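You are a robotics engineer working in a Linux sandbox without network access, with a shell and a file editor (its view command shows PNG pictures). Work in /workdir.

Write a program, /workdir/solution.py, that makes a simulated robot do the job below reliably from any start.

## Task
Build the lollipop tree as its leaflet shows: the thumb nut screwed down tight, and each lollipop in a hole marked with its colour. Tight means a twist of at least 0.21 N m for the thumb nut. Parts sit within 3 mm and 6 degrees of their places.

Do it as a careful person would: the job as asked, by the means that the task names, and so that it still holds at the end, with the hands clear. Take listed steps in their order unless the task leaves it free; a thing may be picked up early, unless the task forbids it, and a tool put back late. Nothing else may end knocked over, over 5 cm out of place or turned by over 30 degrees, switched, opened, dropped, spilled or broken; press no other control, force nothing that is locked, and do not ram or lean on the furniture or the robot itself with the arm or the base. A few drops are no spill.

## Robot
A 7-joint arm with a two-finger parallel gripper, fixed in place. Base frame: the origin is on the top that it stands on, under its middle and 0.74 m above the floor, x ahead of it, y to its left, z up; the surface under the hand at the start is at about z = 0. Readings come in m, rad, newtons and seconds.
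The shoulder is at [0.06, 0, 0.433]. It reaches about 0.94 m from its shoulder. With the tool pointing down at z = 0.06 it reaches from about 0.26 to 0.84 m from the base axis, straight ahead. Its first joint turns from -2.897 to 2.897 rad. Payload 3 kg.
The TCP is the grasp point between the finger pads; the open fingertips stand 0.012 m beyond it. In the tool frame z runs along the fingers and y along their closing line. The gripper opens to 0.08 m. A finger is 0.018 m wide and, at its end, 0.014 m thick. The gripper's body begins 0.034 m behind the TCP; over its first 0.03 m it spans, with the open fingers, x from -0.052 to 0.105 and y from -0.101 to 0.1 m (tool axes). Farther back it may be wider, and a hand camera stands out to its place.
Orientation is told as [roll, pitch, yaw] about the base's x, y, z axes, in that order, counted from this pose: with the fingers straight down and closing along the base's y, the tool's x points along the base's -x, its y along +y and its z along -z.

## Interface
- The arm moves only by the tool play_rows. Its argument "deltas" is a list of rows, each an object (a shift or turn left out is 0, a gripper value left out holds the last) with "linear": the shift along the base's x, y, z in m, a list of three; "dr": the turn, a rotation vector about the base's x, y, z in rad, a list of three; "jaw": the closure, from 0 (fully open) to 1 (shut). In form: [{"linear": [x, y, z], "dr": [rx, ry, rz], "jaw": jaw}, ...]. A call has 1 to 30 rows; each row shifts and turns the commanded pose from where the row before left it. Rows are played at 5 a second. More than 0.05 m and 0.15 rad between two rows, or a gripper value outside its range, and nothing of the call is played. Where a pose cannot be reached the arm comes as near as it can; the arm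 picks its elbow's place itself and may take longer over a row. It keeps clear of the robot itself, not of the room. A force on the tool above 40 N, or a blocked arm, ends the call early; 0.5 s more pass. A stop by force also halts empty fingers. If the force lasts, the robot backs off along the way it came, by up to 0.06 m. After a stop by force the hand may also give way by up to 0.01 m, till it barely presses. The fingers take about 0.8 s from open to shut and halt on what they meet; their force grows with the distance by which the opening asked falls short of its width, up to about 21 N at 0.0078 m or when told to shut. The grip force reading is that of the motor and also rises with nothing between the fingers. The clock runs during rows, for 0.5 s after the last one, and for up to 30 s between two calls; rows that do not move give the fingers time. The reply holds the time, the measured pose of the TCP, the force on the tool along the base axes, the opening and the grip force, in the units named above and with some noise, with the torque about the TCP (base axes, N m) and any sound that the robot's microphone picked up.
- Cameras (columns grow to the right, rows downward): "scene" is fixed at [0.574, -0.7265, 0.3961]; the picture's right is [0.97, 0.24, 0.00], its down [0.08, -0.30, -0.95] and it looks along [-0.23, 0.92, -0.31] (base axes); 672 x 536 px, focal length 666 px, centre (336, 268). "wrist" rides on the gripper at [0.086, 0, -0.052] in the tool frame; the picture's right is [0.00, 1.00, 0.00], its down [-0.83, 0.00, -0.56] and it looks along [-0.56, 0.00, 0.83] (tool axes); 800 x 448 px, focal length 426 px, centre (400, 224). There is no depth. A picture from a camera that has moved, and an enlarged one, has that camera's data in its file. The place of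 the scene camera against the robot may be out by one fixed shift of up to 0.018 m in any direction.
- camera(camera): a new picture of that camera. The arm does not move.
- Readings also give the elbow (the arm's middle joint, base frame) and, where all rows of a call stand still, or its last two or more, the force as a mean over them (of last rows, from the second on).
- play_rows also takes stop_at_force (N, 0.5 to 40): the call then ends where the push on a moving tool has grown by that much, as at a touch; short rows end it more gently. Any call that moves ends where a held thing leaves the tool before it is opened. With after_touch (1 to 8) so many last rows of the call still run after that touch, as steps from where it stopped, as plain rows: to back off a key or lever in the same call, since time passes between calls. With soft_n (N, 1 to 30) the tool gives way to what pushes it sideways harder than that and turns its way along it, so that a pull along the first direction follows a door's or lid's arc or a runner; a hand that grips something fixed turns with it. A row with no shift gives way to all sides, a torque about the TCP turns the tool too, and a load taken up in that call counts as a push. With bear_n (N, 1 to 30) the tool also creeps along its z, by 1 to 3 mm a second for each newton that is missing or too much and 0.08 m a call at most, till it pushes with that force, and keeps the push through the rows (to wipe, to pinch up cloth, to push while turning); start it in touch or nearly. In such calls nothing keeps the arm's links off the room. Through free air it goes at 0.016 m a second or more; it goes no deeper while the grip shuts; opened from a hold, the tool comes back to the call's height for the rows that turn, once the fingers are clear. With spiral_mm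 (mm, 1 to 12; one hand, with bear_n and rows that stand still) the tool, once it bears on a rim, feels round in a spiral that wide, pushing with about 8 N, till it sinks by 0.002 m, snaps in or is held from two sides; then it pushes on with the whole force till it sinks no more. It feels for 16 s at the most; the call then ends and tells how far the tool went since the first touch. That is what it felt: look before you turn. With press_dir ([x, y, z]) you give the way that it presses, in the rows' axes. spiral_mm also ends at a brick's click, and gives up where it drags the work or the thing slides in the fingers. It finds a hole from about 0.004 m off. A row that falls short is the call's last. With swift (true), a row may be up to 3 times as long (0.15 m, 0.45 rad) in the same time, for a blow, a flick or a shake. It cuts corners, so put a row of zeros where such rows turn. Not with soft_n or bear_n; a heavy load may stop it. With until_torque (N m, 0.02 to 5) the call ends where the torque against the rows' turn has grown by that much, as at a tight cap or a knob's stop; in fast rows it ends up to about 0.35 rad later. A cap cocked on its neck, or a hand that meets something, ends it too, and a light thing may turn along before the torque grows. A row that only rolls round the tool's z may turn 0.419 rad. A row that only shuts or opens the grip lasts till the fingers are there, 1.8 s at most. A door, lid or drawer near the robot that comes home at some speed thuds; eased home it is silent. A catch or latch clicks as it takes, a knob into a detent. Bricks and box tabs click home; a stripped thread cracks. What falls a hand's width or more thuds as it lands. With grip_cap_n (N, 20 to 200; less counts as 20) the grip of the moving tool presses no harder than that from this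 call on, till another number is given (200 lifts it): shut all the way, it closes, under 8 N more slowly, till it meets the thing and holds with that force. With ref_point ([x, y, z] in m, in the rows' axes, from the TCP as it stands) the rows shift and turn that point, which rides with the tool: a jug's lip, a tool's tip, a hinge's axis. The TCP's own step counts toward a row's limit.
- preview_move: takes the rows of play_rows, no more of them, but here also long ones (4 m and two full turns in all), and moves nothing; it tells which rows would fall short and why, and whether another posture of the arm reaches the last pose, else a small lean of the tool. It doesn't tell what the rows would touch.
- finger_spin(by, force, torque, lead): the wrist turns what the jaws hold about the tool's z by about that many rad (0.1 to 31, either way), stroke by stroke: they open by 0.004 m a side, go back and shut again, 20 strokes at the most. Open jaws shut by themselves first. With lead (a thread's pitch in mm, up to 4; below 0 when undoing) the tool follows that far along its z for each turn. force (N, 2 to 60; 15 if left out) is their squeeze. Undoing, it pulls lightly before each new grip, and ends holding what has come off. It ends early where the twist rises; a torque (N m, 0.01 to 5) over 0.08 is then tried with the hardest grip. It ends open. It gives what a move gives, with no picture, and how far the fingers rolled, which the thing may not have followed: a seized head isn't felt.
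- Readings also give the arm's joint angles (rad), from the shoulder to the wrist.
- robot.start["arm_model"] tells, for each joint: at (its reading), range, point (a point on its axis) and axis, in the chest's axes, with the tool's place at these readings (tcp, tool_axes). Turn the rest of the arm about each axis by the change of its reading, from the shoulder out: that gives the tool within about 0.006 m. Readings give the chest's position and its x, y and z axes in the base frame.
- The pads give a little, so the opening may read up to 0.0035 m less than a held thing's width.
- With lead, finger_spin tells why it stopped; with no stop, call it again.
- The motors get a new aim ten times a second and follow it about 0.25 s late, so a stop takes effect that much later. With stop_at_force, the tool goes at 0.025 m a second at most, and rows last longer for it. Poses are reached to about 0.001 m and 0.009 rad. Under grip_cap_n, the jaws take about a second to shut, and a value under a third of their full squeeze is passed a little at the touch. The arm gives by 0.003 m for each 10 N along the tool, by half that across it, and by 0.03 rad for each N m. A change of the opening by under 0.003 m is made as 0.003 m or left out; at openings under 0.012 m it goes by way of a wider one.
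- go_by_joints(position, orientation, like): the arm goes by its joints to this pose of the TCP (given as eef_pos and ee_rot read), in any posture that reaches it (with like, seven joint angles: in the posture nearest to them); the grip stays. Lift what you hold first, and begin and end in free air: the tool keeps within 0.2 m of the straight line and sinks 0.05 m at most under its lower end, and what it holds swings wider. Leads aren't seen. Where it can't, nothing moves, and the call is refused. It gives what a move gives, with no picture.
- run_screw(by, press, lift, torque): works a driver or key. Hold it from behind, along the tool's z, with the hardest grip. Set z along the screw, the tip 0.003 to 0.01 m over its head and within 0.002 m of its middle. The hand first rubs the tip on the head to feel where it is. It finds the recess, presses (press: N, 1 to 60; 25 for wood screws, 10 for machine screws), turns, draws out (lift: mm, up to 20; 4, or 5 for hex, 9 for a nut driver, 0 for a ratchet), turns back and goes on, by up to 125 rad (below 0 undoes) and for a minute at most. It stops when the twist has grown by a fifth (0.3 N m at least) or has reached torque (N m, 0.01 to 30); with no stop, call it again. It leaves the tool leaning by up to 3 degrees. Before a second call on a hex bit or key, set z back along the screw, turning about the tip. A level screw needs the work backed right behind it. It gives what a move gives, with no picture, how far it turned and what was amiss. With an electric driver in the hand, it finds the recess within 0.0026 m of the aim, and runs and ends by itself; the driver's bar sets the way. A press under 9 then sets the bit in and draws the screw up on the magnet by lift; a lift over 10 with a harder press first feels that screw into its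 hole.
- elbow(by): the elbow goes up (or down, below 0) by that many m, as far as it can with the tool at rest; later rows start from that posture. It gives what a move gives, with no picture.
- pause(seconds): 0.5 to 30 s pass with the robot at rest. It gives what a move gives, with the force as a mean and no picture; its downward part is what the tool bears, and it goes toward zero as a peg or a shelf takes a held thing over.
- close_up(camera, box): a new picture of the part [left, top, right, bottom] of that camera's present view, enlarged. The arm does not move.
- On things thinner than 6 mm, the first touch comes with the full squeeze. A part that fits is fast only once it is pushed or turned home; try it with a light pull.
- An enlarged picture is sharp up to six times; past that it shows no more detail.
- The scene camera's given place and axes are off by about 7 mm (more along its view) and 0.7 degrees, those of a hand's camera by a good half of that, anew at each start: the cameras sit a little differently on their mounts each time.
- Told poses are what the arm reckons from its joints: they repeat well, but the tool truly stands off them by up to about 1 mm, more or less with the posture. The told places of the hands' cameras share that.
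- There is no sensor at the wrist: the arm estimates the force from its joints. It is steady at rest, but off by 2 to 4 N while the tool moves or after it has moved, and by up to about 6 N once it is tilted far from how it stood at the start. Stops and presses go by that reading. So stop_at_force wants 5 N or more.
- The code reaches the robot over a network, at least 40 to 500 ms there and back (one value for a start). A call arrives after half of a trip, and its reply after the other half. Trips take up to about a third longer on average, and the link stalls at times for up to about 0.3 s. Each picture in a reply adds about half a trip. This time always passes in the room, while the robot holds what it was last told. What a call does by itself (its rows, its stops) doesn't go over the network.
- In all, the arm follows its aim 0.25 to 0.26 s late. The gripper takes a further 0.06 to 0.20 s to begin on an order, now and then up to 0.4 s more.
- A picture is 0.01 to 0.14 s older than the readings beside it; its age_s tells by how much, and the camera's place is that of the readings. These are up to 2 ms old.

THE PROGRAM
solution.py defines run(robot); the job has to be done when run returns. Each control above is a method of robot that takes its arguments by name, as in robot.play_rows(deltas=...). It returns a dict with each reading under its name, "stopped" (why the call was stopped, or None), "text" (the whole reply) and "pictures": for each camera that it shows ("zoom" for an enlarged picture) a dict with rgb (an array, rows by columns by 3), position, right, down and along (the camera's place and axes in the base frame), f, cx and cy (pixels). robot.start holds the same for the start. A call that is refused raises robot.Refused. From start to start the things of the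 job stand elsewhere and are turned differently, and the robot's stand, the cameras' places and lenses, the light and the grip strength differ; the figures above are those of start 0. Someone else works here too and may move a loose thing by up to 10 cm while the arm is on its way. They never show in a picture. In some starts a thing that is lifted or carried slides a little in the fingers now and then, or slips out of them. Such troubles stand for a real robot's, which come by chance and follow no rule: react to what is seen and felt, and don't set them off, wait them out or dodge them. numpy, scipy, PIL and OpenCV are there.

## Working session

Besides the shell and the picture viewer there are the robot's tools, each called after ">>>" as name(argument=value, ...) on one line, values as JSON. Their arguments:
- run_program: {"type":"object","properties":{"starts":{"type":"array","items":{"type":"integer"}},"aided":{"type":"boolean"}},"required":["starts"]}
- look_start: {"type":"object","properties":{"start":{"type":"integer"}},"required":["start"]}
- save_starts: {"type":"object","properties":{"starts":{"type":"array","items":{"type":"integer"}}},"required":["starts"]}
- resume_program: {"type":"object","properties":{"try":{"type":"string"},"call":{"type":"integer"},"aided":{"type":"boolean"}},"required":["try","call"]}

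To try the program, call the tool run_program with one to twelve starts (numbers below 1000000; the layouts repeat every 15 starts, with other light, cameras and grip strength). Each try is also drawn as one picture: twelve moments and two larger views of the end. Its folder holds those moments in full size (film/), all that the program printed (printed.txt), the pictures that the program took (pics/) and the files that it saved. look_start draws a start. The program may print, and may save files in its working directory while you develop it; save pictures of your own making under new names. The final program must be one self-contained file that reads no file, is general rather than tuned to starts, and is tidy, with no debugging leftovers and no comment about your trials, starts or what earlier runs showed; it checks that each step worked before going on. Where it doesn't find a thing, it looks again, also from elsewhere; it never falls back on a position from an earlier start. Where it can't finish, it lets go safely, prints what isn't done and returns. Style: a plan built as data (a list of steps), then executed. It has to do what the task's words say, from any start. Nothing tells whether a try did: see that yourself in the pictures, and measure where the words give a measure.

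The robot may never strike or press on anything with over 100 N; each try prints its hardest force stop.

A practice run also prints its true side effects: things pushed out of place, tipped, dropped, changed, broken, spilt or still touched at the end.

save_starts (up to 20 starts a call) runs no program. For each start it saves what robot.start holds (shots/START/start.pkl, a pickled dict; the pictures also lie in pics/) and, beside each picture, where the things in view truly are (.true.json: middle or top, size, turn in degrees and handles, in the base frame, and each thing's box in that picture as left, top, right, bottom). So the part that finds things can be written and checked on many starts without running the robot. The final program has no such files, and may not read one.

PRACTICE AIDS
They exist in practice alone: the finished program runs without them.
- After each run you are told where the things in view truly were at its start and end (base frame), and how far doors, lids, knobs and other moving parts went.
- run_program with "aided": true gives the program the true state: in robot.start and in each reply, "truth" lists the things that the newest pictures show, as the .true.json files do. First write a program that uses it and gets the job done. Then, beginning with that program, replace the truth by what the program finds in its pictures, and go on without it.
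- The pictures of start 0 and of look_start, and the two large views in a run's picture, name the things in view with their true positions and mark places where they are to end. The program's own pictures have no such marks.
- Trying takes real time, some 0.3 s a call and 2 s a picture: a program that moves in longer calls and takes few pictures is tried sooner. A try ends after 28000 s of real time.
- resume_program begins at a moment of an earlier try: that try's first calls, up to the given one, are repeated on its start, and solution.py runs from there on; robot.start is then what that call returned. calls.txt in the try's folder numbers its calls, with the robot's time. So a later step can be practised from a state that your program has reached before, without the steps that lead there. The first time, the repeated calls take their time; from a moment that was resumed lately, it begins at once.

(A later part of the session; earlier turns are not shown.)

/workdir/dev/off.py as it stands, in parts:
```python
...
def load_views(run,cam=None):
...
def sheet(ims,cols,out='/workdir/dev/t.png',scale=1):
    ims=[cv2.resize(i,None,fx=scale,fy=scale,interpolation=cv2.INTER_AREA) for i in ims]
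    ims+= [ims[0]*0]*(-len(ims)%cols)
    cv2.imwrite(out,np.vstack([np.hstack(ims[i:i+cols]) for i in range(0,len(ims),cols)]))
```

>>> run_program(starts=[0,1,2,3,4,5,6,7], aided=true)

```text
start 0: the program ran to its end; ended at 41 s after 28 calls; force stops 0; side effects: none; picture: runs/011_start0/film.png
truly, at the start (base frame, m): lollipop tree foot middle [0.272, 0.173, 0.079], turned -45.0 degrees; large tier middle [0.064, 0.315, 0.03], turned -45.0 degrees; small tier middle [0.203, -0.059, 0.025], turned -157.0 degrees; red lollipop middle [0.632, -0.08, 0.008], turned 28.0 degrees; yellow lollipop middle [0.344, 0.286, 0.008], turned -159.0 degrees; red lollipop middle [0.345, -0.156, 0.008], turned -81.0 degrees; yellow lollipop middle [0.51, -0.15, 0.008], turned 44.0 degrees; red lollipop middle [0.394, 0.211, 0.008], turned 43.0 degrees; yellow lollipop middle [0.489, 0.144, 0.008], turned 15.0 degrees; red lollipop middle [0.177, 0.521, 0.008], turned -8.0 degrees; yellow lollipop middle [0.349, -0.064, 0.008], turned 78.0 degrees; green lollipop middle [0.677, 0.106, 0.008], turned -80.0 degrees; green lollipop middle [0.442, -0.105, 0.008], turned -7.0 degrees; green lollipop middle [0.56, 0.087, 0.008], turned 175.0 degrees; green lollipop middle [0.484, 0.208, 0.011], turned -75.0 degrees; thumb nut middle [0.262, 0.029, 0.013], turned 29.0 degrees
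truly, at the end (base frame, m): lollipop tree foot middle [0.272, 0.173, 0.079], turned -45.0 degrees; large tier middle [0.064, 0.315, 0.03], turned -45.0 degrees; small tier middle [0.203, -0.059, 0.025], turned -157.0 degrees; red lollipop middle [0.632, -0.08, 0.008], turned 28.0 degrees; yellow lollipop middle [0.344, 0.286, 0.008], turned -159.0 degrees; red lollipop middle [0.345, -0.156, 0.008], turned -81.0 degrees; yellow lollipop middle [0.51, -0.15, 0.008], turned 44.0 degrees; red lollipop middle [0.394, 0.211, 0.008], turned 43.0 degrees; yellow lollipop middle [0.489, 0.144, 0.008], turned 15.0 degrees; red lollipop middle [0.177, 0.521, 0.008], turned -8.0 degrees; yellow lollipop middle [0.349, -0.064, 0.008], turned 78.0 degrees; green lollipop middle [0.677, 0.106, 0.008], turned -80.0 degrees; green lollipop middle [0.442, -0.105, 0.008], turned -7.0 degrees; green lollipop middle [0.56, 0.087, 0.008], turned 175.0 degrees; green lollipop middle [0.484, 0.208, 0.011], turned -75.0 degrees; thumb nut middle [0.262, 0.029, 0.013], turned 29.0 degrees
(array([0.42260598, 0.32215881, 0.        ]), np.float64(5.486335347079697)) 5
6 28

start 1: the program ran to its end; ended at 44 s after 27 calls; force stops 0; side effects: none; picture: runs/011_start1/film.png
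truly, at the start (base frame, m): lollipop tree foot middle [0.224, -0.268, 0.079], turned -80.0 degrees; large tier middle [0.24, -0.068, 0.03], turned -96.0 degrees; small tier middle [0.037, -0.453, 0.025], turned -178.0 degrees; red lollipop middle [0.245, -0.441, 0.008], turned -35.0 degrees; yellow lollipop middle [0.422, 0.085, 0.008], turned 103.0 degrees; red lollipop middle [0.399, -0.356, 0.008], turned -11.0 degrees; yellow lollipop middle [0.112, -0.628, 0.009], turned -14.0 degrees; red lollipop middle [0.391, -0.222, 0.008], turned 94.0 degrees; yellow lollipop middle [0.424, -0.617, 0.008], turned -67.0 degrees; red lollipop middle [0.509, 0.051, 0.008], turned 54.0 degrees; yellow lollipop middle [0.241, -0.716, 0.008], turned -111.0 degrees; green lollipop middle [0.182, -0.548, 0.008], turned -48.0 degrees; green lollipop middle [0.507, -0.523, 0.009], turned 12.0 degrees; green lollipop middle [0.248, -0.336, 0.008], turned 87.0 degrees; green lollipop middle [0.287, 0.086, 0.009], turned 158.0 degrees; thumb nut middle [0.187, -0.433, 0.013], turned 22.0 degrees
truly, at the end (base frame, m): lollipop tree foot middle [0.224, -0.268, 0.079], turned -80.0 degrees; large tier middle [0.24, -0.068, 0.03], turned -96.0 degrees; small tier middle [0.037, -0.453, 0.025], turned -178.0 degrees; red lollipop middle [0.245, -0.441, 0.008], turned -35.0 degrees; yellow lollipop middle [0.422, 0.085, 0.008], turned 103.0 degrees; red lollipop middle [0.399, -0.356, 0.008], turned -11.0 degrees; yellow lollipop middle [0.112, -0.628, 0.009], turned -14.0 degrees; red lollipop middle [0.391, -0.222, 0.008], turned 94.0 degrees; yellow lollipop middle [0.424, -0.617, 0.008], turned -67.0 degrees; red lollipop middle [0.509, 0.051, 0.008], turned 54.0 degrees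; yellow lollipop middle [0.241, -0.716, 0.008], turned -111.0 degrees; green lollipop middle [0.182, -0.548, 0.008], turned -48.0 degrees; green lollipop middle [0.507, -0.523, 0.009], turned 12.0 degrees; green lollipop middle [0.248, -0.336, 0.008], turned 87.0 degrees; green lollipop middle [0.287, 0.086, 0.009], turned 158.0 degrees; thumb nut middle [0.187, -0.433, 0.013], turned 22.0 degrees
(array([ 0.47828678, -0.24887466,  0.        ]), np.float64(4.696109868568324)) 5
6 27

start 2: the program ran to its end; ended at 47 s after 28 calls; force stops 0; side effects: none; picture: runs/011_start2/film.png
truly, at the start (base frame, m): lollipop tree foot middle [0.282, -0.205, 0.079], turned -92.0 degrees; large tier middle [0.243, 0.0, 0.03], turned -86.0 degrees; small tier middle [0.068, -0.19, 0.025], turned 150.0 degrees; red lollipop middle [0.491, -0.568, 0.008], turned -101.0 degrees; yellow lollipop middle [0.376, 0.188, 0.009], turned 62.0 degrees; red lollipop middle [0.05, -0.489, 0.008], turned -78.0 degrees; yellow lollipop middle [0.124, -0.342, 0.008], turned -39.0 degrees; red lollipop middle [0.313, -0.316, 0.008], turned 49.0 degrees; yellow lollipop middle [0.19, -0.341, 0.008], turned -47.0 degrees; red lollipop middle [0.447, 0.074, 0.008], turned 36.0 degrees; yellow lollipop middle [0.35, -0.66, 0.008], turned 179.0 degrees; green lollipop middle [0.177, -0.473, 0.008], turned 24.0 degrees; green lollipop middle [0.259, -0.402, 0.009], turned 52.0 degrees; green lollipop middle [0.431, -0.444, 0.009], turned -83.0 degrees; green lollipop middle [0.417, -0.219, 0.009], turned 146.0 degrees; thumb nut middle [0.022, -0.323, 0.013], turned 121.0 degrees
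truly, at the end (base frame, m): lollipop tree foot middle [0.282, -0.205, 0.079], turned -92.0 degrees; large tier middle [0.243, 0.0, 0.03], turned -86.0 degrees; small tier middle [0.068, -0.19, 0.025], turned 150.0 degrees; red lollipop middle [0.491, -0.568, 0.008], turned -101.0 degrees; yellow lollipop middle [0.376, 0.188, 0.009], turned 62.0 degrees; red lollipop middle [0.05, -0.489, 0.008], turned -78.0 degrees; yellow lollipop middle [0.124, -0.342, 0.008], turned -39.0 degrees; red lollipop middle [0.313, -0.316, 0.008], turned 49.0 degrees; yellow lollipop middle [0.19, -0.341, 0.008], turned -47.0 degrees; red lollipop middle [0.447, 0.074, 0.008], turned 36.0 degrees; yellow lollipop middle [0.35, -0.66, 0.008], turned 179.0 degrees; green lollipop middle [0.177, -0.473, 0.008], turned 24.0 degrees; green lollipop middle [0.259, -0.402, 0.009], turned 52.0 degrees; green lollipop middle [0.431, -0.444, 0.009], turned -83.0 degrees; green lollipop middle [0.417, -0.219, 0.009], turned 146.0 degrees; thumb nut middle [0.022, -0.323, 0.013], turned 121.0 degrees
(array([ 0.47793072, -0.2176412 ,  0.        ]), np.float64(-1.578605944791121)) 5
6 28

start 3: the program ran to its end; ended at 39 s after 27 calls; force stops 0; side effects: none; picture: runs/011_start3/film.png
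truly, at the start (base frame, m): lollipop tree foot middle [0.317, -0.159, 0.079], turned 35.0 degrees; large tier middle [0.244, 0.176, 0.03], turned -45.0 degrees; small tier middle [0.506, -0.278, 0.025], turned -118.0 degrees; red lollipop middle [0.513, -0.049, 0.009], turned -94.0 degrees; yellow lollipop middle [0.17, 0.371, 0.009], turned -104.0 degrees; red lollipop middle [0.526, 0.156, 0.008], turned 68.0 degrees; yellow lollipop middle [0.622, 0.021, 0.008], turned 74.0 degrees; red lollipop middle [0.374, 0.079, 0.008], turned -24.0 degrees; yellow lollipop middle [0.781, -0.092, 0.008], turned -177.0 degrees; red lollipop middle [0.422, 0.032, 0.008], turned 112.0 degrees; yellow lollipop middle [0.432, -0.051, 0.008], turned -95.0 degrees; green lollipop middle [0.79, -0.205, 0.008], turned -163.0 degrees; green lollipop middle [0.495, 0.111, 0.008], turned 34.0 degrees; green lollipop middle [0.681, -0.259, 0.008], turned -28.0 degrees; green lollipop middle [0.487, 0.007, 0.008], turned 57.0 degrees; thumb nut middle [0.271, -0.028, 0.013], turned 75.0 degrees
truly, at the end (base frame, m): lollipop tree foot middle [0.317, -0.159, 0.079], turned 35.0 degrees; large tier middle [0.244, 0.176, 0.03], turned -45.0 degrees; small tier middle [0.506, -0.278, 0.025], turned -118.0 degrees; red lollipop middle [0.513, -0.049, 0.009], turned -94.0 degrees; yellow lollipop middle [0.17, 0.371, 0.009], turned -104.0 degrees; red lollipop middle [0.526, 0.156, 0.008], turned 68.0 degrees; yellow lollipop middle [0.622, 0.021, 0.008], turned 74.0 degrees; red lollipop middle [0.374, 0.079, 0.008], turned -24.0 degrees; yellow lollipop middle [0.781, -0.092, 0.008], turned -177.0 degrees; red lollipop middle [0.422, 0.032, 0.008], turned 112.0 degrees; yellow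 lollipop middle [0.432, -0.051, 0.008], turned -95.0 degrees; green lollipop middle [0.79, -0.205, 0.008], turned -163.0 degrees; green lollipop middle [0.495, 0.111, 0.008], turned 34.0 degrees; green lollipop middle [0.681, -0.259, 0.008], turned -28.0 degrees; green lollipop middle [0.487, 0.007, 0.008], turned 57.0 degrees; thumb nut middle [0.271, -0.028, 0.013], turned 75.0 degrees
(array([0.56559025, 0.17648499, 0.        ]), np.float64(5.506235248835488)) 5
6 27

start 4: the program ran to its end; ended at 54 s after 29 calls; force stops 0; side effects: none; picture: runs/011_start4/film.png
truly, at the start (base frame, m): lollipop tree foot middle [0.385, -0.06, 0.079], turned -135.0 degrees; large tier middle [0.476, 0.154, 0.03], turned -144.0 degrees; small tier middle [0.217, -0.083, 0.025], turned -134.0 degrees; red lollipop middle [0.339, -0.16, 0.008], turned -109.0 degrees; yellow lollipop middle [0.834, -0.035, 0.008], turned -150.0 degrees; red lollipop middle [0.089, -0.371, 0.009], turned -42.0 degrees; yellow lollipop middle [0.51, -0.188, 0.008], turned 69.0 degrees; yellow lollipop middle [0.523, -0.109, 0.008], turned 56.0 degrees; red lollipop middle [0.762, -0.048, 0.008], turned 137.0 degrees; yellow lollipop middle [0.422, -0.224, 0.008], turned -148.0 degrees; green lollipop middle [0.045, -0.165, 0.009], turned -161.0 degrees; green lollipop middle [0.126, -0.217, 0.008], turned -48.0 degrees; green lollipop middle [0.658, -0.032, 0.008], turned -7.0 degrees; thumb nut middle [0.391, -0.482, 0.013], turned -132.0 degrees; lollipop tree leaflet middle [0.6, -0.275, 0.133], turned -135.0 degrees; long lollipop block middle [0.63, 0.063, 0.014], turned -144.0 degrees
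truly, at the end (base frame, m): lollipop tree foot middle [0.385, -0.06, 0.079], turned -135.0 degrees; large tier middle [0.476, 0.154, 0.03], turned -144.0 degrees; small tier middle [0.217, -0.083, 0.025], turned -134.0 degrees; red lollipop middle [0.339, -0.16, 0.008], turned -109.0 degrees; yellow lollipop middle [0.834, -0.035, 0.008], turned -150.0 degrees; red lollipop middle [0.089, -0.371, 0.009], turned -42.0 degrees; yellow lollipop middle [0.51, -0.188, 0.008], turned 69.0 degrees; red lollipop middle [0.312, 0.071, 0.008], turned -175.0 degrees; yellow lollipop middle [0.523, -0.109, 0.008], turned 56.0 degrees; red lollipop middle [0.762, -0.048, 0.008], turned 137.0 degrees; yellow lollipop middle [0.422, -0.224, 0.008], turned -148.0 degrees; green lollipop middle [0.045, -0.165, 0.009], turned -161.0 degrees; green lollipop middle [0.277, 0.006, 0.008], turned -142.0 degrees; green lollipop middle [0.126, -0.217, 0.008], turned -48.0 degrees; green lollipop middle [0.658, -0.032, 0.008], turned -7.0 degrees; thumb nut middle [0.391, -0.482, 0.013], turned -132.0 degrees
(array([ 0.53364997, -0.2123768 ,  0.        ]), np.float64(-2.3642611891562266)) 5
6 29

start 5: the program ran to its end; ended at 52 s after 29 calls; force stops 0; side effects: none; picture: runs/011_start5/film.png
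truly, at the start (base frame, m): lollipop tree foot middle [0.455, 0.004, 0.079], turned 127.0 degrees; large tier middle [0.246, 0.094, 0.03], turned -33.0 degrees; small tier middle [0.468, -0.397, 0.025], turned -68.0 degrees; red lollipop middle [0.869, -0.178, 0.008], turned -26.0 degrees; yellow lollipop middle [0.539, 0.083, 0.008], turned -64.0 degrees; red lollipop middle [0.649, -0.034, 0.008], turned 47.0 degrees; yellow lollipop middle [0.354, -0.241, 0.008], turned -53.0 degrees; red lollipop middle [0.311, -0.127, 0.008], turned -120.0 degrees; yellow lollipop middle [0.802, -0.264, 0.008], turned 10.0 degrees; red lollipop middle [0.183, 0.355, 0.008], turned 176.0 degrees; yellow lollipop middle [0.503, -0.098, 0.008], turned 65.0 degrees; green lollipop middle [0.794, -0.168, 0.008], turned -44.0 degrees; green lollipop middle [0.581, -0.337, 0.008], turned -84.0 degrees; green lollipop middle [0.726, -0.098, 0.009], turned 12.0 degrees; green lollipop middle [0.377, 0.358, 0.009], turned -106.0 degrees; thumb nut middle [0.495, -0.265, 0.013], turned 17.0 degrees
truly, at the end (base frame, m): lollipop tree foot middle [0.455, 0.004, 0.079], turned 127.0 degrees; large tier middle [0.246, 0.094, 0.03], turned -33.0 degrees; small tier middle [0.468, -0.397, 0.025], turned -68.0 degrees; red lollipop middle [0.869, -0.178, 0.008], turned -26.0 degrees; yellow lollipop middle [0.539, 0.083, 0.008], turned -64.0 degrees; red lollipop middle [0.649, -0.034, 0.008], turned 47.0 degrees; yellow lollipop middle [0.354, -0.241, 0.008], turned -53.0 degrees; red lollipop middle [0.311, -0.127, 0.008], turned -120.0 degrees; yellow lollipop middle [0.802, -0.264, 0.008], turned 10.0 degrees; red lollipop middle [0.183, 0.355, 0.008], turned 176.0 degrees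; yellow lollipop middle [0.503, -0.098, 0.008], turned 65.0 degrees; green lollipop middle [0.794, -0.168, 0.008], turned -44.0 degrees; green lollipop middle [0.581, -0.337, 0.008], turned -84.0 degrees; green lollipop middle [0.726, -0.098, 0.009], turned 12.0 degrees; green lollipop middle [0.377, 0.358, 0.009], turned -106.0 degrees; thumb nut middle [0.495, -0.265, 0.013], turned 17.0 degrees
(array([0.56034468, 0.10818091, 0.        ]), np.float64(-0.7856054548706185)) 5
6 29

start 6: the program ran to its end; ended at 41 s after 28 calls; force stops 0; side effects: none; picture: runs/011_start6/film.png
truly, at the start (base frame, m): lollipop tree foot middle [0.318, -0.26, 0.079], turned -92.0 degrees; large tier middle [0.227, -0.049, 0.03], turned -95.0 degrees; small tier middle [0.196, -0.4, 0.025], turned 96.0 degrees; red lollipop middle [0.29, -0.485, 0.008], turned 38.0 degrees; yellow lollipop middle [0.308, 0.116, 0.008], turned -26.0 degrees; red lollipop middle [0.488, -0.519, 0.009], turned 72.0 degrees; yellow lollipop middle [0.108, -0.51, 0.008], turned -95.0 degrees; red lollipop middle [0.485, -0.083, 0.008], turned -42.0 degrees; yellow lollipop middle [0.287, -0.627, 0.008], turned -59.0 degrees; red lollipop middle [0.456, -0.247, 0.008], turned 128.0 degrees; yellow lollipop middle [0.58, -0.555, 0.008], turned -79.0 degrees; green lollipop middle [0.175, -0.62, 0.008], turned -1.0 degrees; green lollipop middle [0.414, -0.288, 0.016], turned -40.0 degrees; green lollipop middle [0.221, -0.281, 0.016], turned -148.0 degrees; green lollipop middle [0.418, -0.348, 0.008], turned 43.0 degrees; thumb nut middle [0.477, -0.38, 0.013], turned 53.0 degrees
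truly, at the end (base frame, m): lollipop tree foot middle [0.318, -0.26, 0.079], turned -92.0 degrees; large tier middle [0.227, -0.049, 0.03], turned -95.0 degrees; small tier middle [0.196, -0.4, 0.025], turned 96.0 degrees; red lollipop middle [0.29, -0.485, 0.008], turned 38.0 degrees; yellow lollipop middle [0.308, 0.116, 0.008], turned -26.0 degrees; red lollipop middle [0.488, -0.519, 0.009], turned 72.0 degrees; yellow lollipop middle [0.108, -0.51, 0.008], turned -95.0 degrees; red lollipop middle [0.485, -0.083, 0.008], turned -42.0 degrees; yellow lollipop middle [0.287, -0.627, 0.008], turned -59.0 degrees; red lollipop middle [0.456, -0.247, 0.008], turned 128.0 degrees; yellow lollipop middle [0.58, -0.555, 0.008], turned -79.0 degrees; green lollipop middle [0.175, -0.62, 0.008], turned -1.0 degrees; green lollipop middle [0.414, -0.288, 0.016], turned -40.0 degrees; green lollipop middle [0.221, -0.281, 0.016], turned -148.0 degrees; green lollipop middle [0.418, -0.348, 0.008], turned 43.0 degrees; thumb nut middle [0.477, -0.38, 0.013], turned 53.0 degrees
(array([ 0.5352707 , -0.26812329,  0.        ]), np.float64(-1.574217557977883)) 5
6 28

start 7: the program ran to its end; ended at 41 s after 27 calls; force stops 0; side effects: none; picture: runs/011_start7/film.png
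truly, at the start (base frame, m): lollipop tree foot middle [0.395, 0.091, 0.079], turned 52.0 degrees; large tier middle [0.609, 0.202, 0.03], turned -132.0 degrees; red lollipop middle [0.289, -0.335, 0.008], turned -74.0 degrees; yellow lollipop middle [0.647, -0.047, 0.008], turned -68.0 degrees; red lollipop middle [0.259, -0.075, 0.008], turned -143.0 degrees; yellow lollipop middle [0.181, -0.155, 0.008], turned -119.0 degrees; red lollipop middle [0.593, -0.088, 0.008], turned -162.0 degrees; yellow lollipop middle [0.487, -0.105, 0.008], turned 57.0 degrees; red lollipop middle [0.833, 0.225, 0.008], turned -7.0 degrees; yellow lollipop middle [0.442, -0.027, 0.008], turned -75.0 degrees; green lollipop middle [0.08, -0.218, 0.008], turned 36.0 degrees; green lollipop middle [0.432, -0.227, 0.009], turned -105.0 degrees; green lollipop middle [0.402, -0.104, 0.008], turned 3.0 degrees; green lollipop middle [0.524, -0.061, 0.008], turned 4.0 degrees; thumb nut middle [0.317, -0.42, 0.013], turned 65.0 degrees; lollipop tree leaflet middle [0.671, -0.204, 0.133], turned -135.0 degrees
truly, at the end (base frame, m): lollipop tree foot middle [0.395, 0.091, 0.079], turned 52.0 degrees; large tier middle [0.609, 0.202, 0.03], turned -132.0 degrees; small tier middle [0.245, 0.156, 0.025], turned -58.0 degrees; red lollipop middle [0.289, -0.335, 0.008], turned -74.0 degrees; yellow lollipop middle [0.647, -0.047, 0.008], turned -68.0 degrees; red lollipop middle [0.259, -0.075, 0.008], turned -143.0 degrees; yellow lollipop middle [0.181, -0.155, 0.008], turned -119.0 degrees; red lollipop middle [0.593, -0.088, 0.008], turned -162.0 degrees; yellow lollipop middle [0.487, -0.105, 0.008], turned 57.0 degrees; red lollipop middle [0.833, 0.225, 0.008], turned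 -7.0 degrees; yellow lollipop middle [0.442, -0.027, 0.008], turned -75.0 degrees; green lollipop middle [0.08, -0.218, 0.008], turned 36.0 degrees; green lollipop middle [0.432, -0.227, 0.009], turned -105.0 degrees; green lollipop middle [0.402, -0.104, 0.008], turned 3.0 degrees; green lollipop middle [0.524, -0.061, 0.008], turned 4.0 degrees; thumb nut middle [0.317, -0.42, 0.013], turned 65.0 degrees
(array([ 0.60563824, -0.13929383,  0.        ]), np.float64(3.9233812085279176)) 5
6 27
```

>>> run_program(starts=[8,9,10,11,12,13,14], aided=true)

```text
start 8: the program ran to its end; ended at 41 s after 28 calls; force stops 0; side effects: none; picture: runs/012_start8/film.png
truly, at the start (base frame, m): lollipop tree foot middle [0.408, -0.03, 0.079], turned -49.0 degrees; large tier middle [0.257, 0.131, 0.03], turned -58.0 degrees; small tier middle [0.483, -0.198, 0.025], turned 135.0 degrees; red lollipop middle [0.525, 0.054, 0.008], turned 112.0 degrees; yellow lollipop middle [0.151, 0.36, 0.008], turned 96.0 degrees; red lollipop middle [0.332, -0.173, 0.008], turned -117.0 degrees; yellow lollipop middle [0.523, 0.107, 0.008], turned -7.0 degrees; red lollipop middle [0.394, 0.412, 0.008], turned 154.0 degrees; yellow lollipop middle [0.829, -0.08, 0.008], turned 1.0 degrees; red lollipop middle [0.208, 0.307, 0.008], turned 75.0 degrees; yellow lollipop middle [0.693, -0.003, 0.008], turned 35.0 degrees; green lollipop middle [0.615, 0.048, 0.008], turned 92.0 degrees; green lollipop middle [0.763, -0.244, 0.009], turned -127.0 degrees; green lollipop middle [0.557, -0.141, 0.009], turned -62.0 degrees; green lollipop middle [0.478, 0.184, 0.009], turned 40.0 degrees; thumb nut middle [0.548, -0.367, 0.013], turned 77.0 degrees
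truly, at the end (base frame, m): lollipop tree foot middle [0.408, -0.03, 0.079], turned -49.0 degrees; large tier middle [0.257, 0.131, 0.03], turned -58.0 degrees; small tier middle [0.483, -0.198, 0.025], turned 135.0 degrees; red lollipop middle [0.525, 0.054, 0.008], turned 112.0 degrees; yellow lollipop middle [0.151, 0.36, 0.008], turned 96.0 degrees; red lollipop middle [0.332, -0.173, 0.008], turned -117.0 degrees; yellow lollipop middle [0.523, 0.107, 0.008], turned -7.0 degrees; red lollipop middle [0.394, 0.412, 0.008], turned 154.0 degrees; yellow lollipop middle [0.829, -0.08, 0.008], turned 1.0 degrees; red lollipop middle [0.208, 0.307, 0.008], turned 75.0 degrees; yellow lollipop middle [0.693, -0.003, 0.008], turned 35.0 degrees; green lollipop middle [0.615, 0.048, 0.008], turned 92.0 degrees; green lollipop middle [0.763, -0.244, 0.009], turned -127.0 degrees; green lollipop middle [0.557, -0.141, 0.009], turned -62.0 degrees; green lollipop middle [0.478, 0.184, 0.009], turned 40.0 degrees; thumb nut middle [0.548, -0.367, 0.013], turned 77.0 degrees
(array([0.56404139, 0.18099508, 0.        ]), np.float64(5.499054912300319)) 5
6 28

start 9: the program ran to its end; ended at 43 s after 28 calls; force stops 0; side effects: none; picture: runs/012_start9/film.png
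truly, at the start (base frame, m): lollipop tree foot middle [0.303, -0.22, 0.079], turned 82.0 degrees; large tier middle [0.25, -0.03, 0.03], turned -91.0 degrees; small tier middle [0.113, -0.38, 0.025], turned 77.0 degrees; red lollipop middle [0.363, -0.65, 0.008], turned -84.0 degrees; yellow lollipop middle [0.476, 0.135, 0.008], turned 55.0 degrees; red lollipop middle [0.491, -0.396, 0.009], turned -50.0 degrees; yellow lollipop middle [0.479, -0.22, 0.008], turned -36.0 degrees; red lollipop middle [0.094, -0.248, 0.008], turned -175.0 degrees; yellow lollipop middle [0.198, -0.185, 0.008], turned -107.0 degrees; red lollipop middle [0.35, 0.12, 0.009], turned -136.0 degrees; yellow lollipop middle [0.412, -0.323, 0.008], turned -95.0 degrees; green lollipop middle [0.492, -0.451, 0.047], turned -25.0 degrees; green lollipop middle [0.224, -0.585, 0.009], turned -95.0 degrees; green lollipop middle [0.241, -0.332, 0.008], turned -48.0 degrees; green lollipop middle [0.408, -0.264, 0.008], turned -70.0 degrees; thumb nut middle [0.098, -0.524, 0.013], turned -156.0 degrees
truly, at the end (base frame, m): lollipop tree foot middle [0.303, -0.22, 0.079], turned 82.0 degrees; large tier middle [0.25, -0.03, 0.03], turned -91.0 degrees; small tier middle [0.113, -0.38, 0.025], turned 77.0 degrees; red lollipop middle [0.363, -0.65, 0.008], turned -84.0 degrees; yellow lollipop middle [0.476, 0.135, 0.008], turned 55.0 degrees; red lollipop middle [0.491, -0.396, 0.009], turned -50.0 degrees; yellow lollipop middle [0.479, -0.22, 0.008], turned -36.0 degrees; red lollipop middle [0.094, -0.248, 0.008], turned -175.0 degrees; yellow lollipop middle [0.198, -0.185, 0.008], turned -107.0 degrees; red lollipop middle [0.35, 0.12, 0.009], turned -136.0 degrees; yellow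 lollipop middle [0.412, -0.323, 0.008], turned -95.0 degrees; green lollipop middle [0.492, -0.451, 0.047], turned -25.0 degrees; green lollipop middle [0.224, -0.585, 0.009], turned -95.0 degrees; green lollipop middle [0.241, -0.332, 0.008], turned -48.0 degrees; green lollipop middle [0.408, -0.264, 0.008], turned -70.0 degrees; thumb nut middle [0.098, -0.524, 0.013], turned -156.0 degrees
(array([ 0.52650047, -0.21874637,  0.        ]), np.float64(-1.5590476879000374)) 5
6 28

start 10: the program ran to its end; ended at 42 s after 29 calls; force stops 0; side effects: none; picture: runs/012_start10/film.png
truly, at the start (base frame, m): lollipop tree foot middle [0.421, 0.016, 0.079], turned -48.0 degrees; large tier middle [0.234, 0.145, 0.03], turned -40.0 degrees; small tier middle [0.265, -0.109, 0.025], turned 34.0 degrees; red lollipop middle [0.705, -0.033, 0.008], turned -49.0 degrees; yellow lollipop middle [0.155, 0.302, 0.008], turned -112.0 degrees; red lollipop middle [0.431, -0.321, 0.008], turned -53.0 degrees; yellow lollipop middle [0.795, -0.073, 0.008], turned -176.0 degrees; red lollipop middle [0.495, -0.1, 0.008], turned -56.0 degrees; yellow lollipop middle [0.747, -0.118, 0.008], turned -138.0 degrees; red lollipop middle [0.268, 0.404, 0.008], turned 163.0 degrees; yellow lollipop middle [0.736, -0.274, 0.008], turned 34.0 degrees; green lollipop middle [0.543, -0.267, 0.009], turned -60.0 degrees; green lollipop middle [0.488, 0.154, 0.009], turned 146.0 degrees; green lollipop middle [0.442, -0.204, 0.009], turned -120.0 degrees; green lollipop middle [0.551, 0.074, 0.009], turned -122.0 degrees; thumb nut middle [0.636, 0.045, 0.013], turned 34.0 degrees
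truly, at the end (base frame, m): lollipop tree foot middle [0.421, 0.016, 0.079], turned -48.0 degrees; large tier middle [0.234, 0.145, 0.03], turned -40.0 degrees; small tier middle [0.265, -0.109, 0.025], turned 34.0 degrees; red lollipop middle [0.705, -0.033, 0.008], turned -49.0 degrees; yellow lollipop middle [0.155, 0.302, 0.008], turned -112.0 degrees; red lollipop middle [0.431, -0.321, 0.008], turned -53.0 degrees; yellow lollipop middle [0.795, -0.073, 0.008], turned -176.0 degrees; red lollipop middle [0.495, -0.1, 0.008], turned -56.0 degrees; yellow lollipop middle [0.747, -0.118, 0.008], turned -138.0 degrees; red lollipop middle [0.268, 0.404, 0.008], turned 163.0 degrees; yellow lollipop middle [0.736, -0.274, 0.008], turned 34.0 degrees; green lollipop middle [0.543, -0.267, 0.009], turned -60.0 degrees; green lollipop middle [0.488, 0.154, 0.009], turned 146.0 degrees; green lollipop middle [0.442, -0.204, 0.009], turned -120.0 degrees; green lollipop middle [0.551, 0.074, 0.009], turned -122.0 degrees; thumb nut middle [0.636, 0.045, 0.013], turned 34.0 degrees
(array([0.56210544, 0.18399771, 0.        ]), np.float64(5.4975905408796)) 5
6 29

start 11: the program ran to its end; ended at 38 s after 28 calls; force stops 0; side effects: none; picture: runs/012_start11/film.png
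truly, at the start (base frame, m): lollipop tree foot middle [0.289, -0.264, 0.079], turned -79.0 degrees; large tier middle [0.293, -0.036, 0.03], turned -80.0 degrees; small tier middle [0.114, -0.422, 0.025], turned -131.0 degrees; red lollipop middle [0.133, -0.582, 0.009], turned 141.0 degrees; yellow lollipop middle [0.527, 0.096, 0.008], turned 128.0 degrees; red lollipop middle [0.267, -0.397, 0.008], turned -86.0 degrees; yellow lollipop middle [0.535, -0.543, 0.008], turned -72.0 degrees; red lollipop middle [0.412, -0.27, 0.008], turned -18.0 degrees; yellow lollipop middle [0.465, -0.403, 0.008], turned -56.0 degrees; red lollipop middle [0.547, -0.004, 0.008], turned -49.0 degrees; yellow lollipop middle [0.245, -0.475, 0.008], turned -114.0 degrees; green lollipop middle [0.255, -0.668, 0.008], turned -130.0 degrees; green lollipop middle [0.317, -0.504, 0.031], turned -70.0 degrees; green lollipop middle [0.435, -0.63, 0.009], turned 46.0 degrees; green lollipop middle [0.467, -0.24, 0.009], turned 106.0 degrees; thumb nut middle [0.108, -0.307, 0.013], turned -142.0 degrees
truly, at the end (base frame, m): lollipop tree foot middle [0.289, -0.264, 0.079], turned -79.0 degrees; large tier middle [0.293, -0.036, 0.03], turned -80.0 degrees; small tier middle [0.114, -0.422, 0.025], turned -131.0 degrees; red lollipop middle [0.133, -0.582, 0.009], turned 141.0 degrees; yellow lollipop middle [0.527, 0.096, 0.008], turned 128.0 degrees; red lollipop middle [0.267, -0.397, 0.008], turned -86.0 degrees; yellow lollipop middle [0.535, -0.543, 0.008], turned -72.0 degrees; red lollipop middle [0.412, -0.27, 0.008], turned -18.0 degrees; yellow lollipop middle [0.465, -0.403, 0.008], turned -56.0 degrees; red lollipop middle [0.547, -0.004, 0.008], turned -49.0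 degrees; yellow lollipop middle [0.245, -0.475, 0.008], turned -114.0 degrees; green lollipop middle [0.255, -0.668, 0.008], turned -130.0 degrees; green lollipop middle [0.317, -0.504, 0.031], turned -70.0 degrees; green lollipop middle [0.435, -0.63, 0.009], turned 46.0 degrees; green lollipop middle [0.467, -0.24, 0.009], turned 106.0 degrees; thumb nut middle [0.108, -0.307, 0.013], turned -142.0 degrees
(array([ 0.51724245, -0.27117794,  0.        ]), np.float64(4.724119392628307)) 5
6 28

start 12: the program ran to its end; ended at 44 s after 29 calls; force stops 0; side effects: none; picture: runs/012_start12/film.png
truly, at the start (base frame, m): lollipop tree foot middle [0.292, -0.161, 0.079], turned -95.0 degrees; large tier middle [0.247, 0.035, 0.03], turned -94.0 degrees; small tier middle [0.112, -0.295, 0.025], turned 31.0 degrees; red lollipop middle [0.188, -0.542, 0.008], turned -92.0 degrees; yellow lollipop middle [0.491, 0.063, 0.008], turned 152.0 degrees; red lollipop middle [0.27, -0.307, 0.008], turned -31.0 degrees; yellow lollipop middle [0.491, -0.314, 0.008], turned -29.0 degrees; red lollipop middle [0.452, -0.083, 0.008], turned 144.0 degrees; yellow lollipop middle [0.425, -0.288, 0.008], turned -105.0 degrees; red lollipop middle [0.486, -0.184, 0.008], turned -66.0 degrees; yellow lollipop middle [0.449, -0.337, 0.008], turned 29.0 degrees; green lollipop middle [0.169, -0.431, 0.008], turned -165.0 degrees; green lollipop middle [0.477, -0.13, 0.008], turned 19.0 degrees; green lollipop middle [0.41, -0.179, 0.008], turned 37.0 degrees; green lollipop middle [0.383, 0.217, 0.009], turned -142.0 degrees; thumb nut middle [0.482, -0.472, 0.013], turned -169.0 degrees
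truly, at the end (base frame, m): lollipop tree foot middle [0.292, -0.161, 0.079], turned -95.0 degrees; large tier middle [0.247, 0.035, 0.03], turned -94.0 degrees; small tier middle [0.112, -0.295, 0.025], turned 31.0 degrees; red lollipop middle [0.188, -0.542, 0.008], turned -92.0 degrees; yellow lollipop middle [0.491, 0.063, 0.008], turned 152.0 degrees; red lollipop middle [0.27, -0.307, 0.008], turned -31.0 degrees; yellow lollipop middle [0.491, -0.314, 0.008], turned -29.0 degrees; red lollipop middle [0.452, -0.083, 0.008], turned 144.0 degrees; yellow lollipop middle [0.425, -0.288, 0.008], turned -105.0 degrees; red lollipop middle [0.486, -0.184, 0.008], turned -66.0 degrees; yellow lollipop middle [0.449, -0.337, 0.008], turned 29.0 degrees; green lollipop middle [0.169, -0.431, 0.008], turned -165.0 degrees; green lollipop middle [0.477, -0.13, 0.008], turned 19.0 degrees; green lollipop middle [0.41, -0.179, 0.008], turned 37.0 degrees; green lollipop middle [0.383, 0.217, 0.009], turned -142.0 degrees; thumb nut middle [0.482, -0.472, 0.013], turned -169.0 degrees
(array([ 0.53037062, -0.17401171,  0.        ]), np.float64(4.712827885380625)) 5
6 29

start 13: the program ran to its end; ended at 45 s after 27 calls; force stops 0; side effects: none; picture: runs/012_start13/film.png
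truly, at the start (base frame, m): lollipop tree foot middle [0.414, 0.032, 0.079], turned -45.0 degrees; large tier middle [0.251, 0.139, 0.03], turned -43.0 degrees; small tier middle [0.585, -0.312, 0.025], turned 66.0 degrees; red lollipop middle [0.585, 0.059, 0.008], turned -46.0 degrees; yellow lollipop middle [0.438, 0.249, 0.008], turned 8.0 degrees; red lollipop middle [0.775, -0.012, 0.008], turned -17.0 degrees; yellow lollipop middle [0.528, 0.135, 0.008], turned 58.0 degrees; red lollipop middle [0.208, 0.413, 0.008], turned -152.0 degrees; yellow lollipop middle [0.655, -0.221, 0.008], turned 68.0 degrees; red lollipop middle [0.336, 0.387, 0.008], turned 93.0 degrees; yellow lollipop middle [0.476, -0.114, 0.008], turned 26.0 degrees; green lollipop middle [0.513, -0.088, 0.008], turned -109.0 degrees; green lollipop middle [0.469, -0.267, 0.009], turned 15.0 degrees; green lollipop middle [0.37, -0.146, 0.008], turned 88.0 degrees; green lollipop middle [0.47, 0.173, 0.008], turned -15.0 degrees; thumb nut middle [0.237, -0.157, 0.013], turned -157.0 degrees
truly, at the end (base frame, m): lollipop tree foot middle [0.414, 0.032, 0.079], turned -45.0 degrees; large tier middle [0.251, 0.139, 0.03], turned -43.0 degrees; small tier middle [0.585, -0.312, 0.025], turned 66.0 degrees; red lollipop middle [0.585, 0.059, 0.008], turned -46.0 degrees; yellow lollipop middle [0.438, 0.249, 0.008], turned 8.0 degrees; red lollipop middle [0.775, -0.012, 0.008], turned -17.0 degrees; yellow lollipop middle [0.528, 0.135, 0.008], turned 58.0 degrees; red lollipop middle [0.208, 0.413, 0.008], turned -152.0 degrees; yellow lollipop middle [0.655, -0.221, 0.008], turned 68.0 degrees; red lollipop middle [0.336, 0.387, 0.008], turned 93.0 degrees; yellow lollipop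 middle [0.476, -0.114, 0.008], turned 26.0 degrees; green lollipop middle [0.513, -0.088, 0.008], turned -109.0 degrees; green lollipop middle [0.469, -0.267, 0.009], turned 15.0 degrees; green lollipop middle [0.37, -0.146, 0.008], turned 88.0 degrees; green lollipop middle [0.47, 0.173, 0.008], turned -15.0 degrees; thumb nut middle [0.237, -0.157, 0.013], turned -157.0 degrees
(array([0.56183601, 0.18661645, 0.        ]), np.float64(-0.7586462069860758)) 5
6 27

start 14: the program ran to its end; ended at 57 s after 29 calls; force stops 0; side effects: none; picture: runs/012_start14/film.png
truly, at the start (base frame, m): large tier middle [0.498, 0.265, 0.03], turned -145.0 degrees; red lollipop middle [0.278, -0.288, 0.052], turned -17.0 degrees; red lollipop middle [0.435, -0.26, 0.008], turned -124.0 degrees; yellow lollipop middle [0.381, -0.362, 0.008], turned -103.0 degrees; red lollipop middle [0.507, -0.146, 0.008], turned -120.0 degrees; yellow lollipop middle [0.488, -0.174, 0.008], turned -107.0 degrees; red lollipop middle [0.795, 0.065, 0.008], turned -12.0 degrees; yellow lollipop middle [0.334, -0.424, 0.008], turned 155.0 degrees; green lollipop middle [0.446, -0.067, 0.008], turned -11.0 degrees; green lollipop middle [0.118, -0.197, 0.008], turned -62.0 degrees; green lollipop middle [0.524, 0.019, 0.008], turned 26.0 degrees; green lollipop middle [0.591, -0.07, 0.008], turned -36.0 degrees; thumb nut middle [0.384, -0.286, 0.013], turned 123.0 degrees; stepped side panel middle [0.035, -0.573, 0.104], turned -135.0 degrees; stepped side panel middle [-0.014, -0.622, 0.104], turned -135.0 degrees; side panel rest middle [0.01, -0.598, 0.013], turned -135.0 degrees
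truly, at the end (base frame, m): lollipop tree foot middle [0.354, 0.098, 0.079], turned -25.0 degrees; large tier middle [0.498, 0.265, 0.03], turned -145.0 degrees; small tier middle [0.222, -0.05, 0.025], turned 20.0 degrees; red lollipop middle [0.278, -0.288, 0.052], turned -17.0 degrees; red lollipop middle [0.435, -0.26, 0.008], turned -124.0 degrees; yellow lollipop middle [0.381, -0.362, 0.008], turned -103.0 degrees; red lollipop middle [0.507, -0.146, 0.008], turned -120.0 degrees; yellow lollipop middle [0.488, -0.174, 0.008], turned -107.0 degrees; red lollipop middle [0.795, 0.065, 0.008], turned -12.0 degrees; yellow lollipop middle [0.334, -0.424, 0.008], turned 155.0 degrees; green lollipop middle [0.446, -0.067, 0.008], turned -11.0 degrees; green lollipop middle [0.118, -0.197, 0.008], turned -62.0 degrees; green lollipop middle [0.524, 0.019, 0.008], turned 26.0 degrees; green lollipop middle [0.591, -0.07, 0.008], turned -36.0 degrees; thumb nut middle [0.384, -0.286, 0.013], turned 123.0 degrees
(array([ 0.59975839, -0.145914  ,  0.        ]), np.float64(-2.368238269945589)) 5
6 29
```

```bash
cd /workdir; cat >> dev/off.py <<'E'
def survey(s): return load_views(f'01[12]_start{s}')
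def truths(V):
    T={}
    for v in V:
        for t in v.truth or []: T[(t['name'],tuple(t['centre']))]=t
    return list(T.values())
E
python - <<'E'
import sys; sys.path.insert(0,'dev')
from off import *
cam,V=survey(11)
sheet([v.rgb[:,:,::-1] for v in V[6:12]],2,scale=.9)
for s in range(15):
    cam,V=survey(s);T=truths(V)
    print(s,cam.balance,len(T),[(t['name'],t['centre'],t['size'],t['yaw']) for t in T if 'block' in t['name']],[(t['centre'],t['tilt']) for t in T if t['name'].endswith('lollipop') and t['tilt']!=82])
E
```

```text
0 [1.0871 1.0041 0.9201] 16 [] [([0.484, 0.208, 0.011], 86)]
1 [1.0392 0.9872 0.9754] 16 [] []
2 [1.1172 0.9912 0.9109] 16 [] []
3 [1.071  0.9813 0.9547] 16 [] []
4 [1.0881 0.9889 0.9333] 20 [('long lollipop block', [0.63, 0.063, 0.014], [0.22, 0.055, 0.028], -144.0), ('wide lollipop block', [0.251, -0.279, 0.014], [0.22, 0.11, 0.028], -135.0)] []
5 [1.0327 0.9972 0.9718] 16 [] []
6 [1.0231 0.9924 0.9848] 16 [] [([0.414, -0.288, 0.016], 93), ([0.221, -0.281, 0.016], 93)]
7 [1.0672 0.9859 0.953 ] 20 [('long lollipop block', [0.693, 0.071, 0.014], [0.22, 0.055, 0.028], -135.0), ('wide lollipop block', [0.322, -0.209, 0.014], [0.22, 0.11, 0.028], -135.0)] []
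8 [1.0195 1.0022 0.9783] 16 [] []
9 [1.037  0.9799 0.9844] 16 [] [([0.492, -0.451, 0.047], 180)]
10 [1.046  0.9908 0.9664] 16 [] []
11 [1.0392 0.9851 0.9778] 16 [] [([0.317, -0.504, 0.031], 71)]
12 [1.07   0.9741 0.9617] 16 [] []
13 [1.0236 0.9848 0.9925] 16 [] []
14 [1.0662 0.9884 0.9517] 24 [('long lollipop block', [0.693, 0.071, 0.014], [0.22, 0.055, 0.028], -135.0), ('wide lollipop block', [0.321, -0.208, 0.014], [0.22, 0.11, 0.028], -135.0)] [([0.278, -0.288, 0.052], 0)]
```

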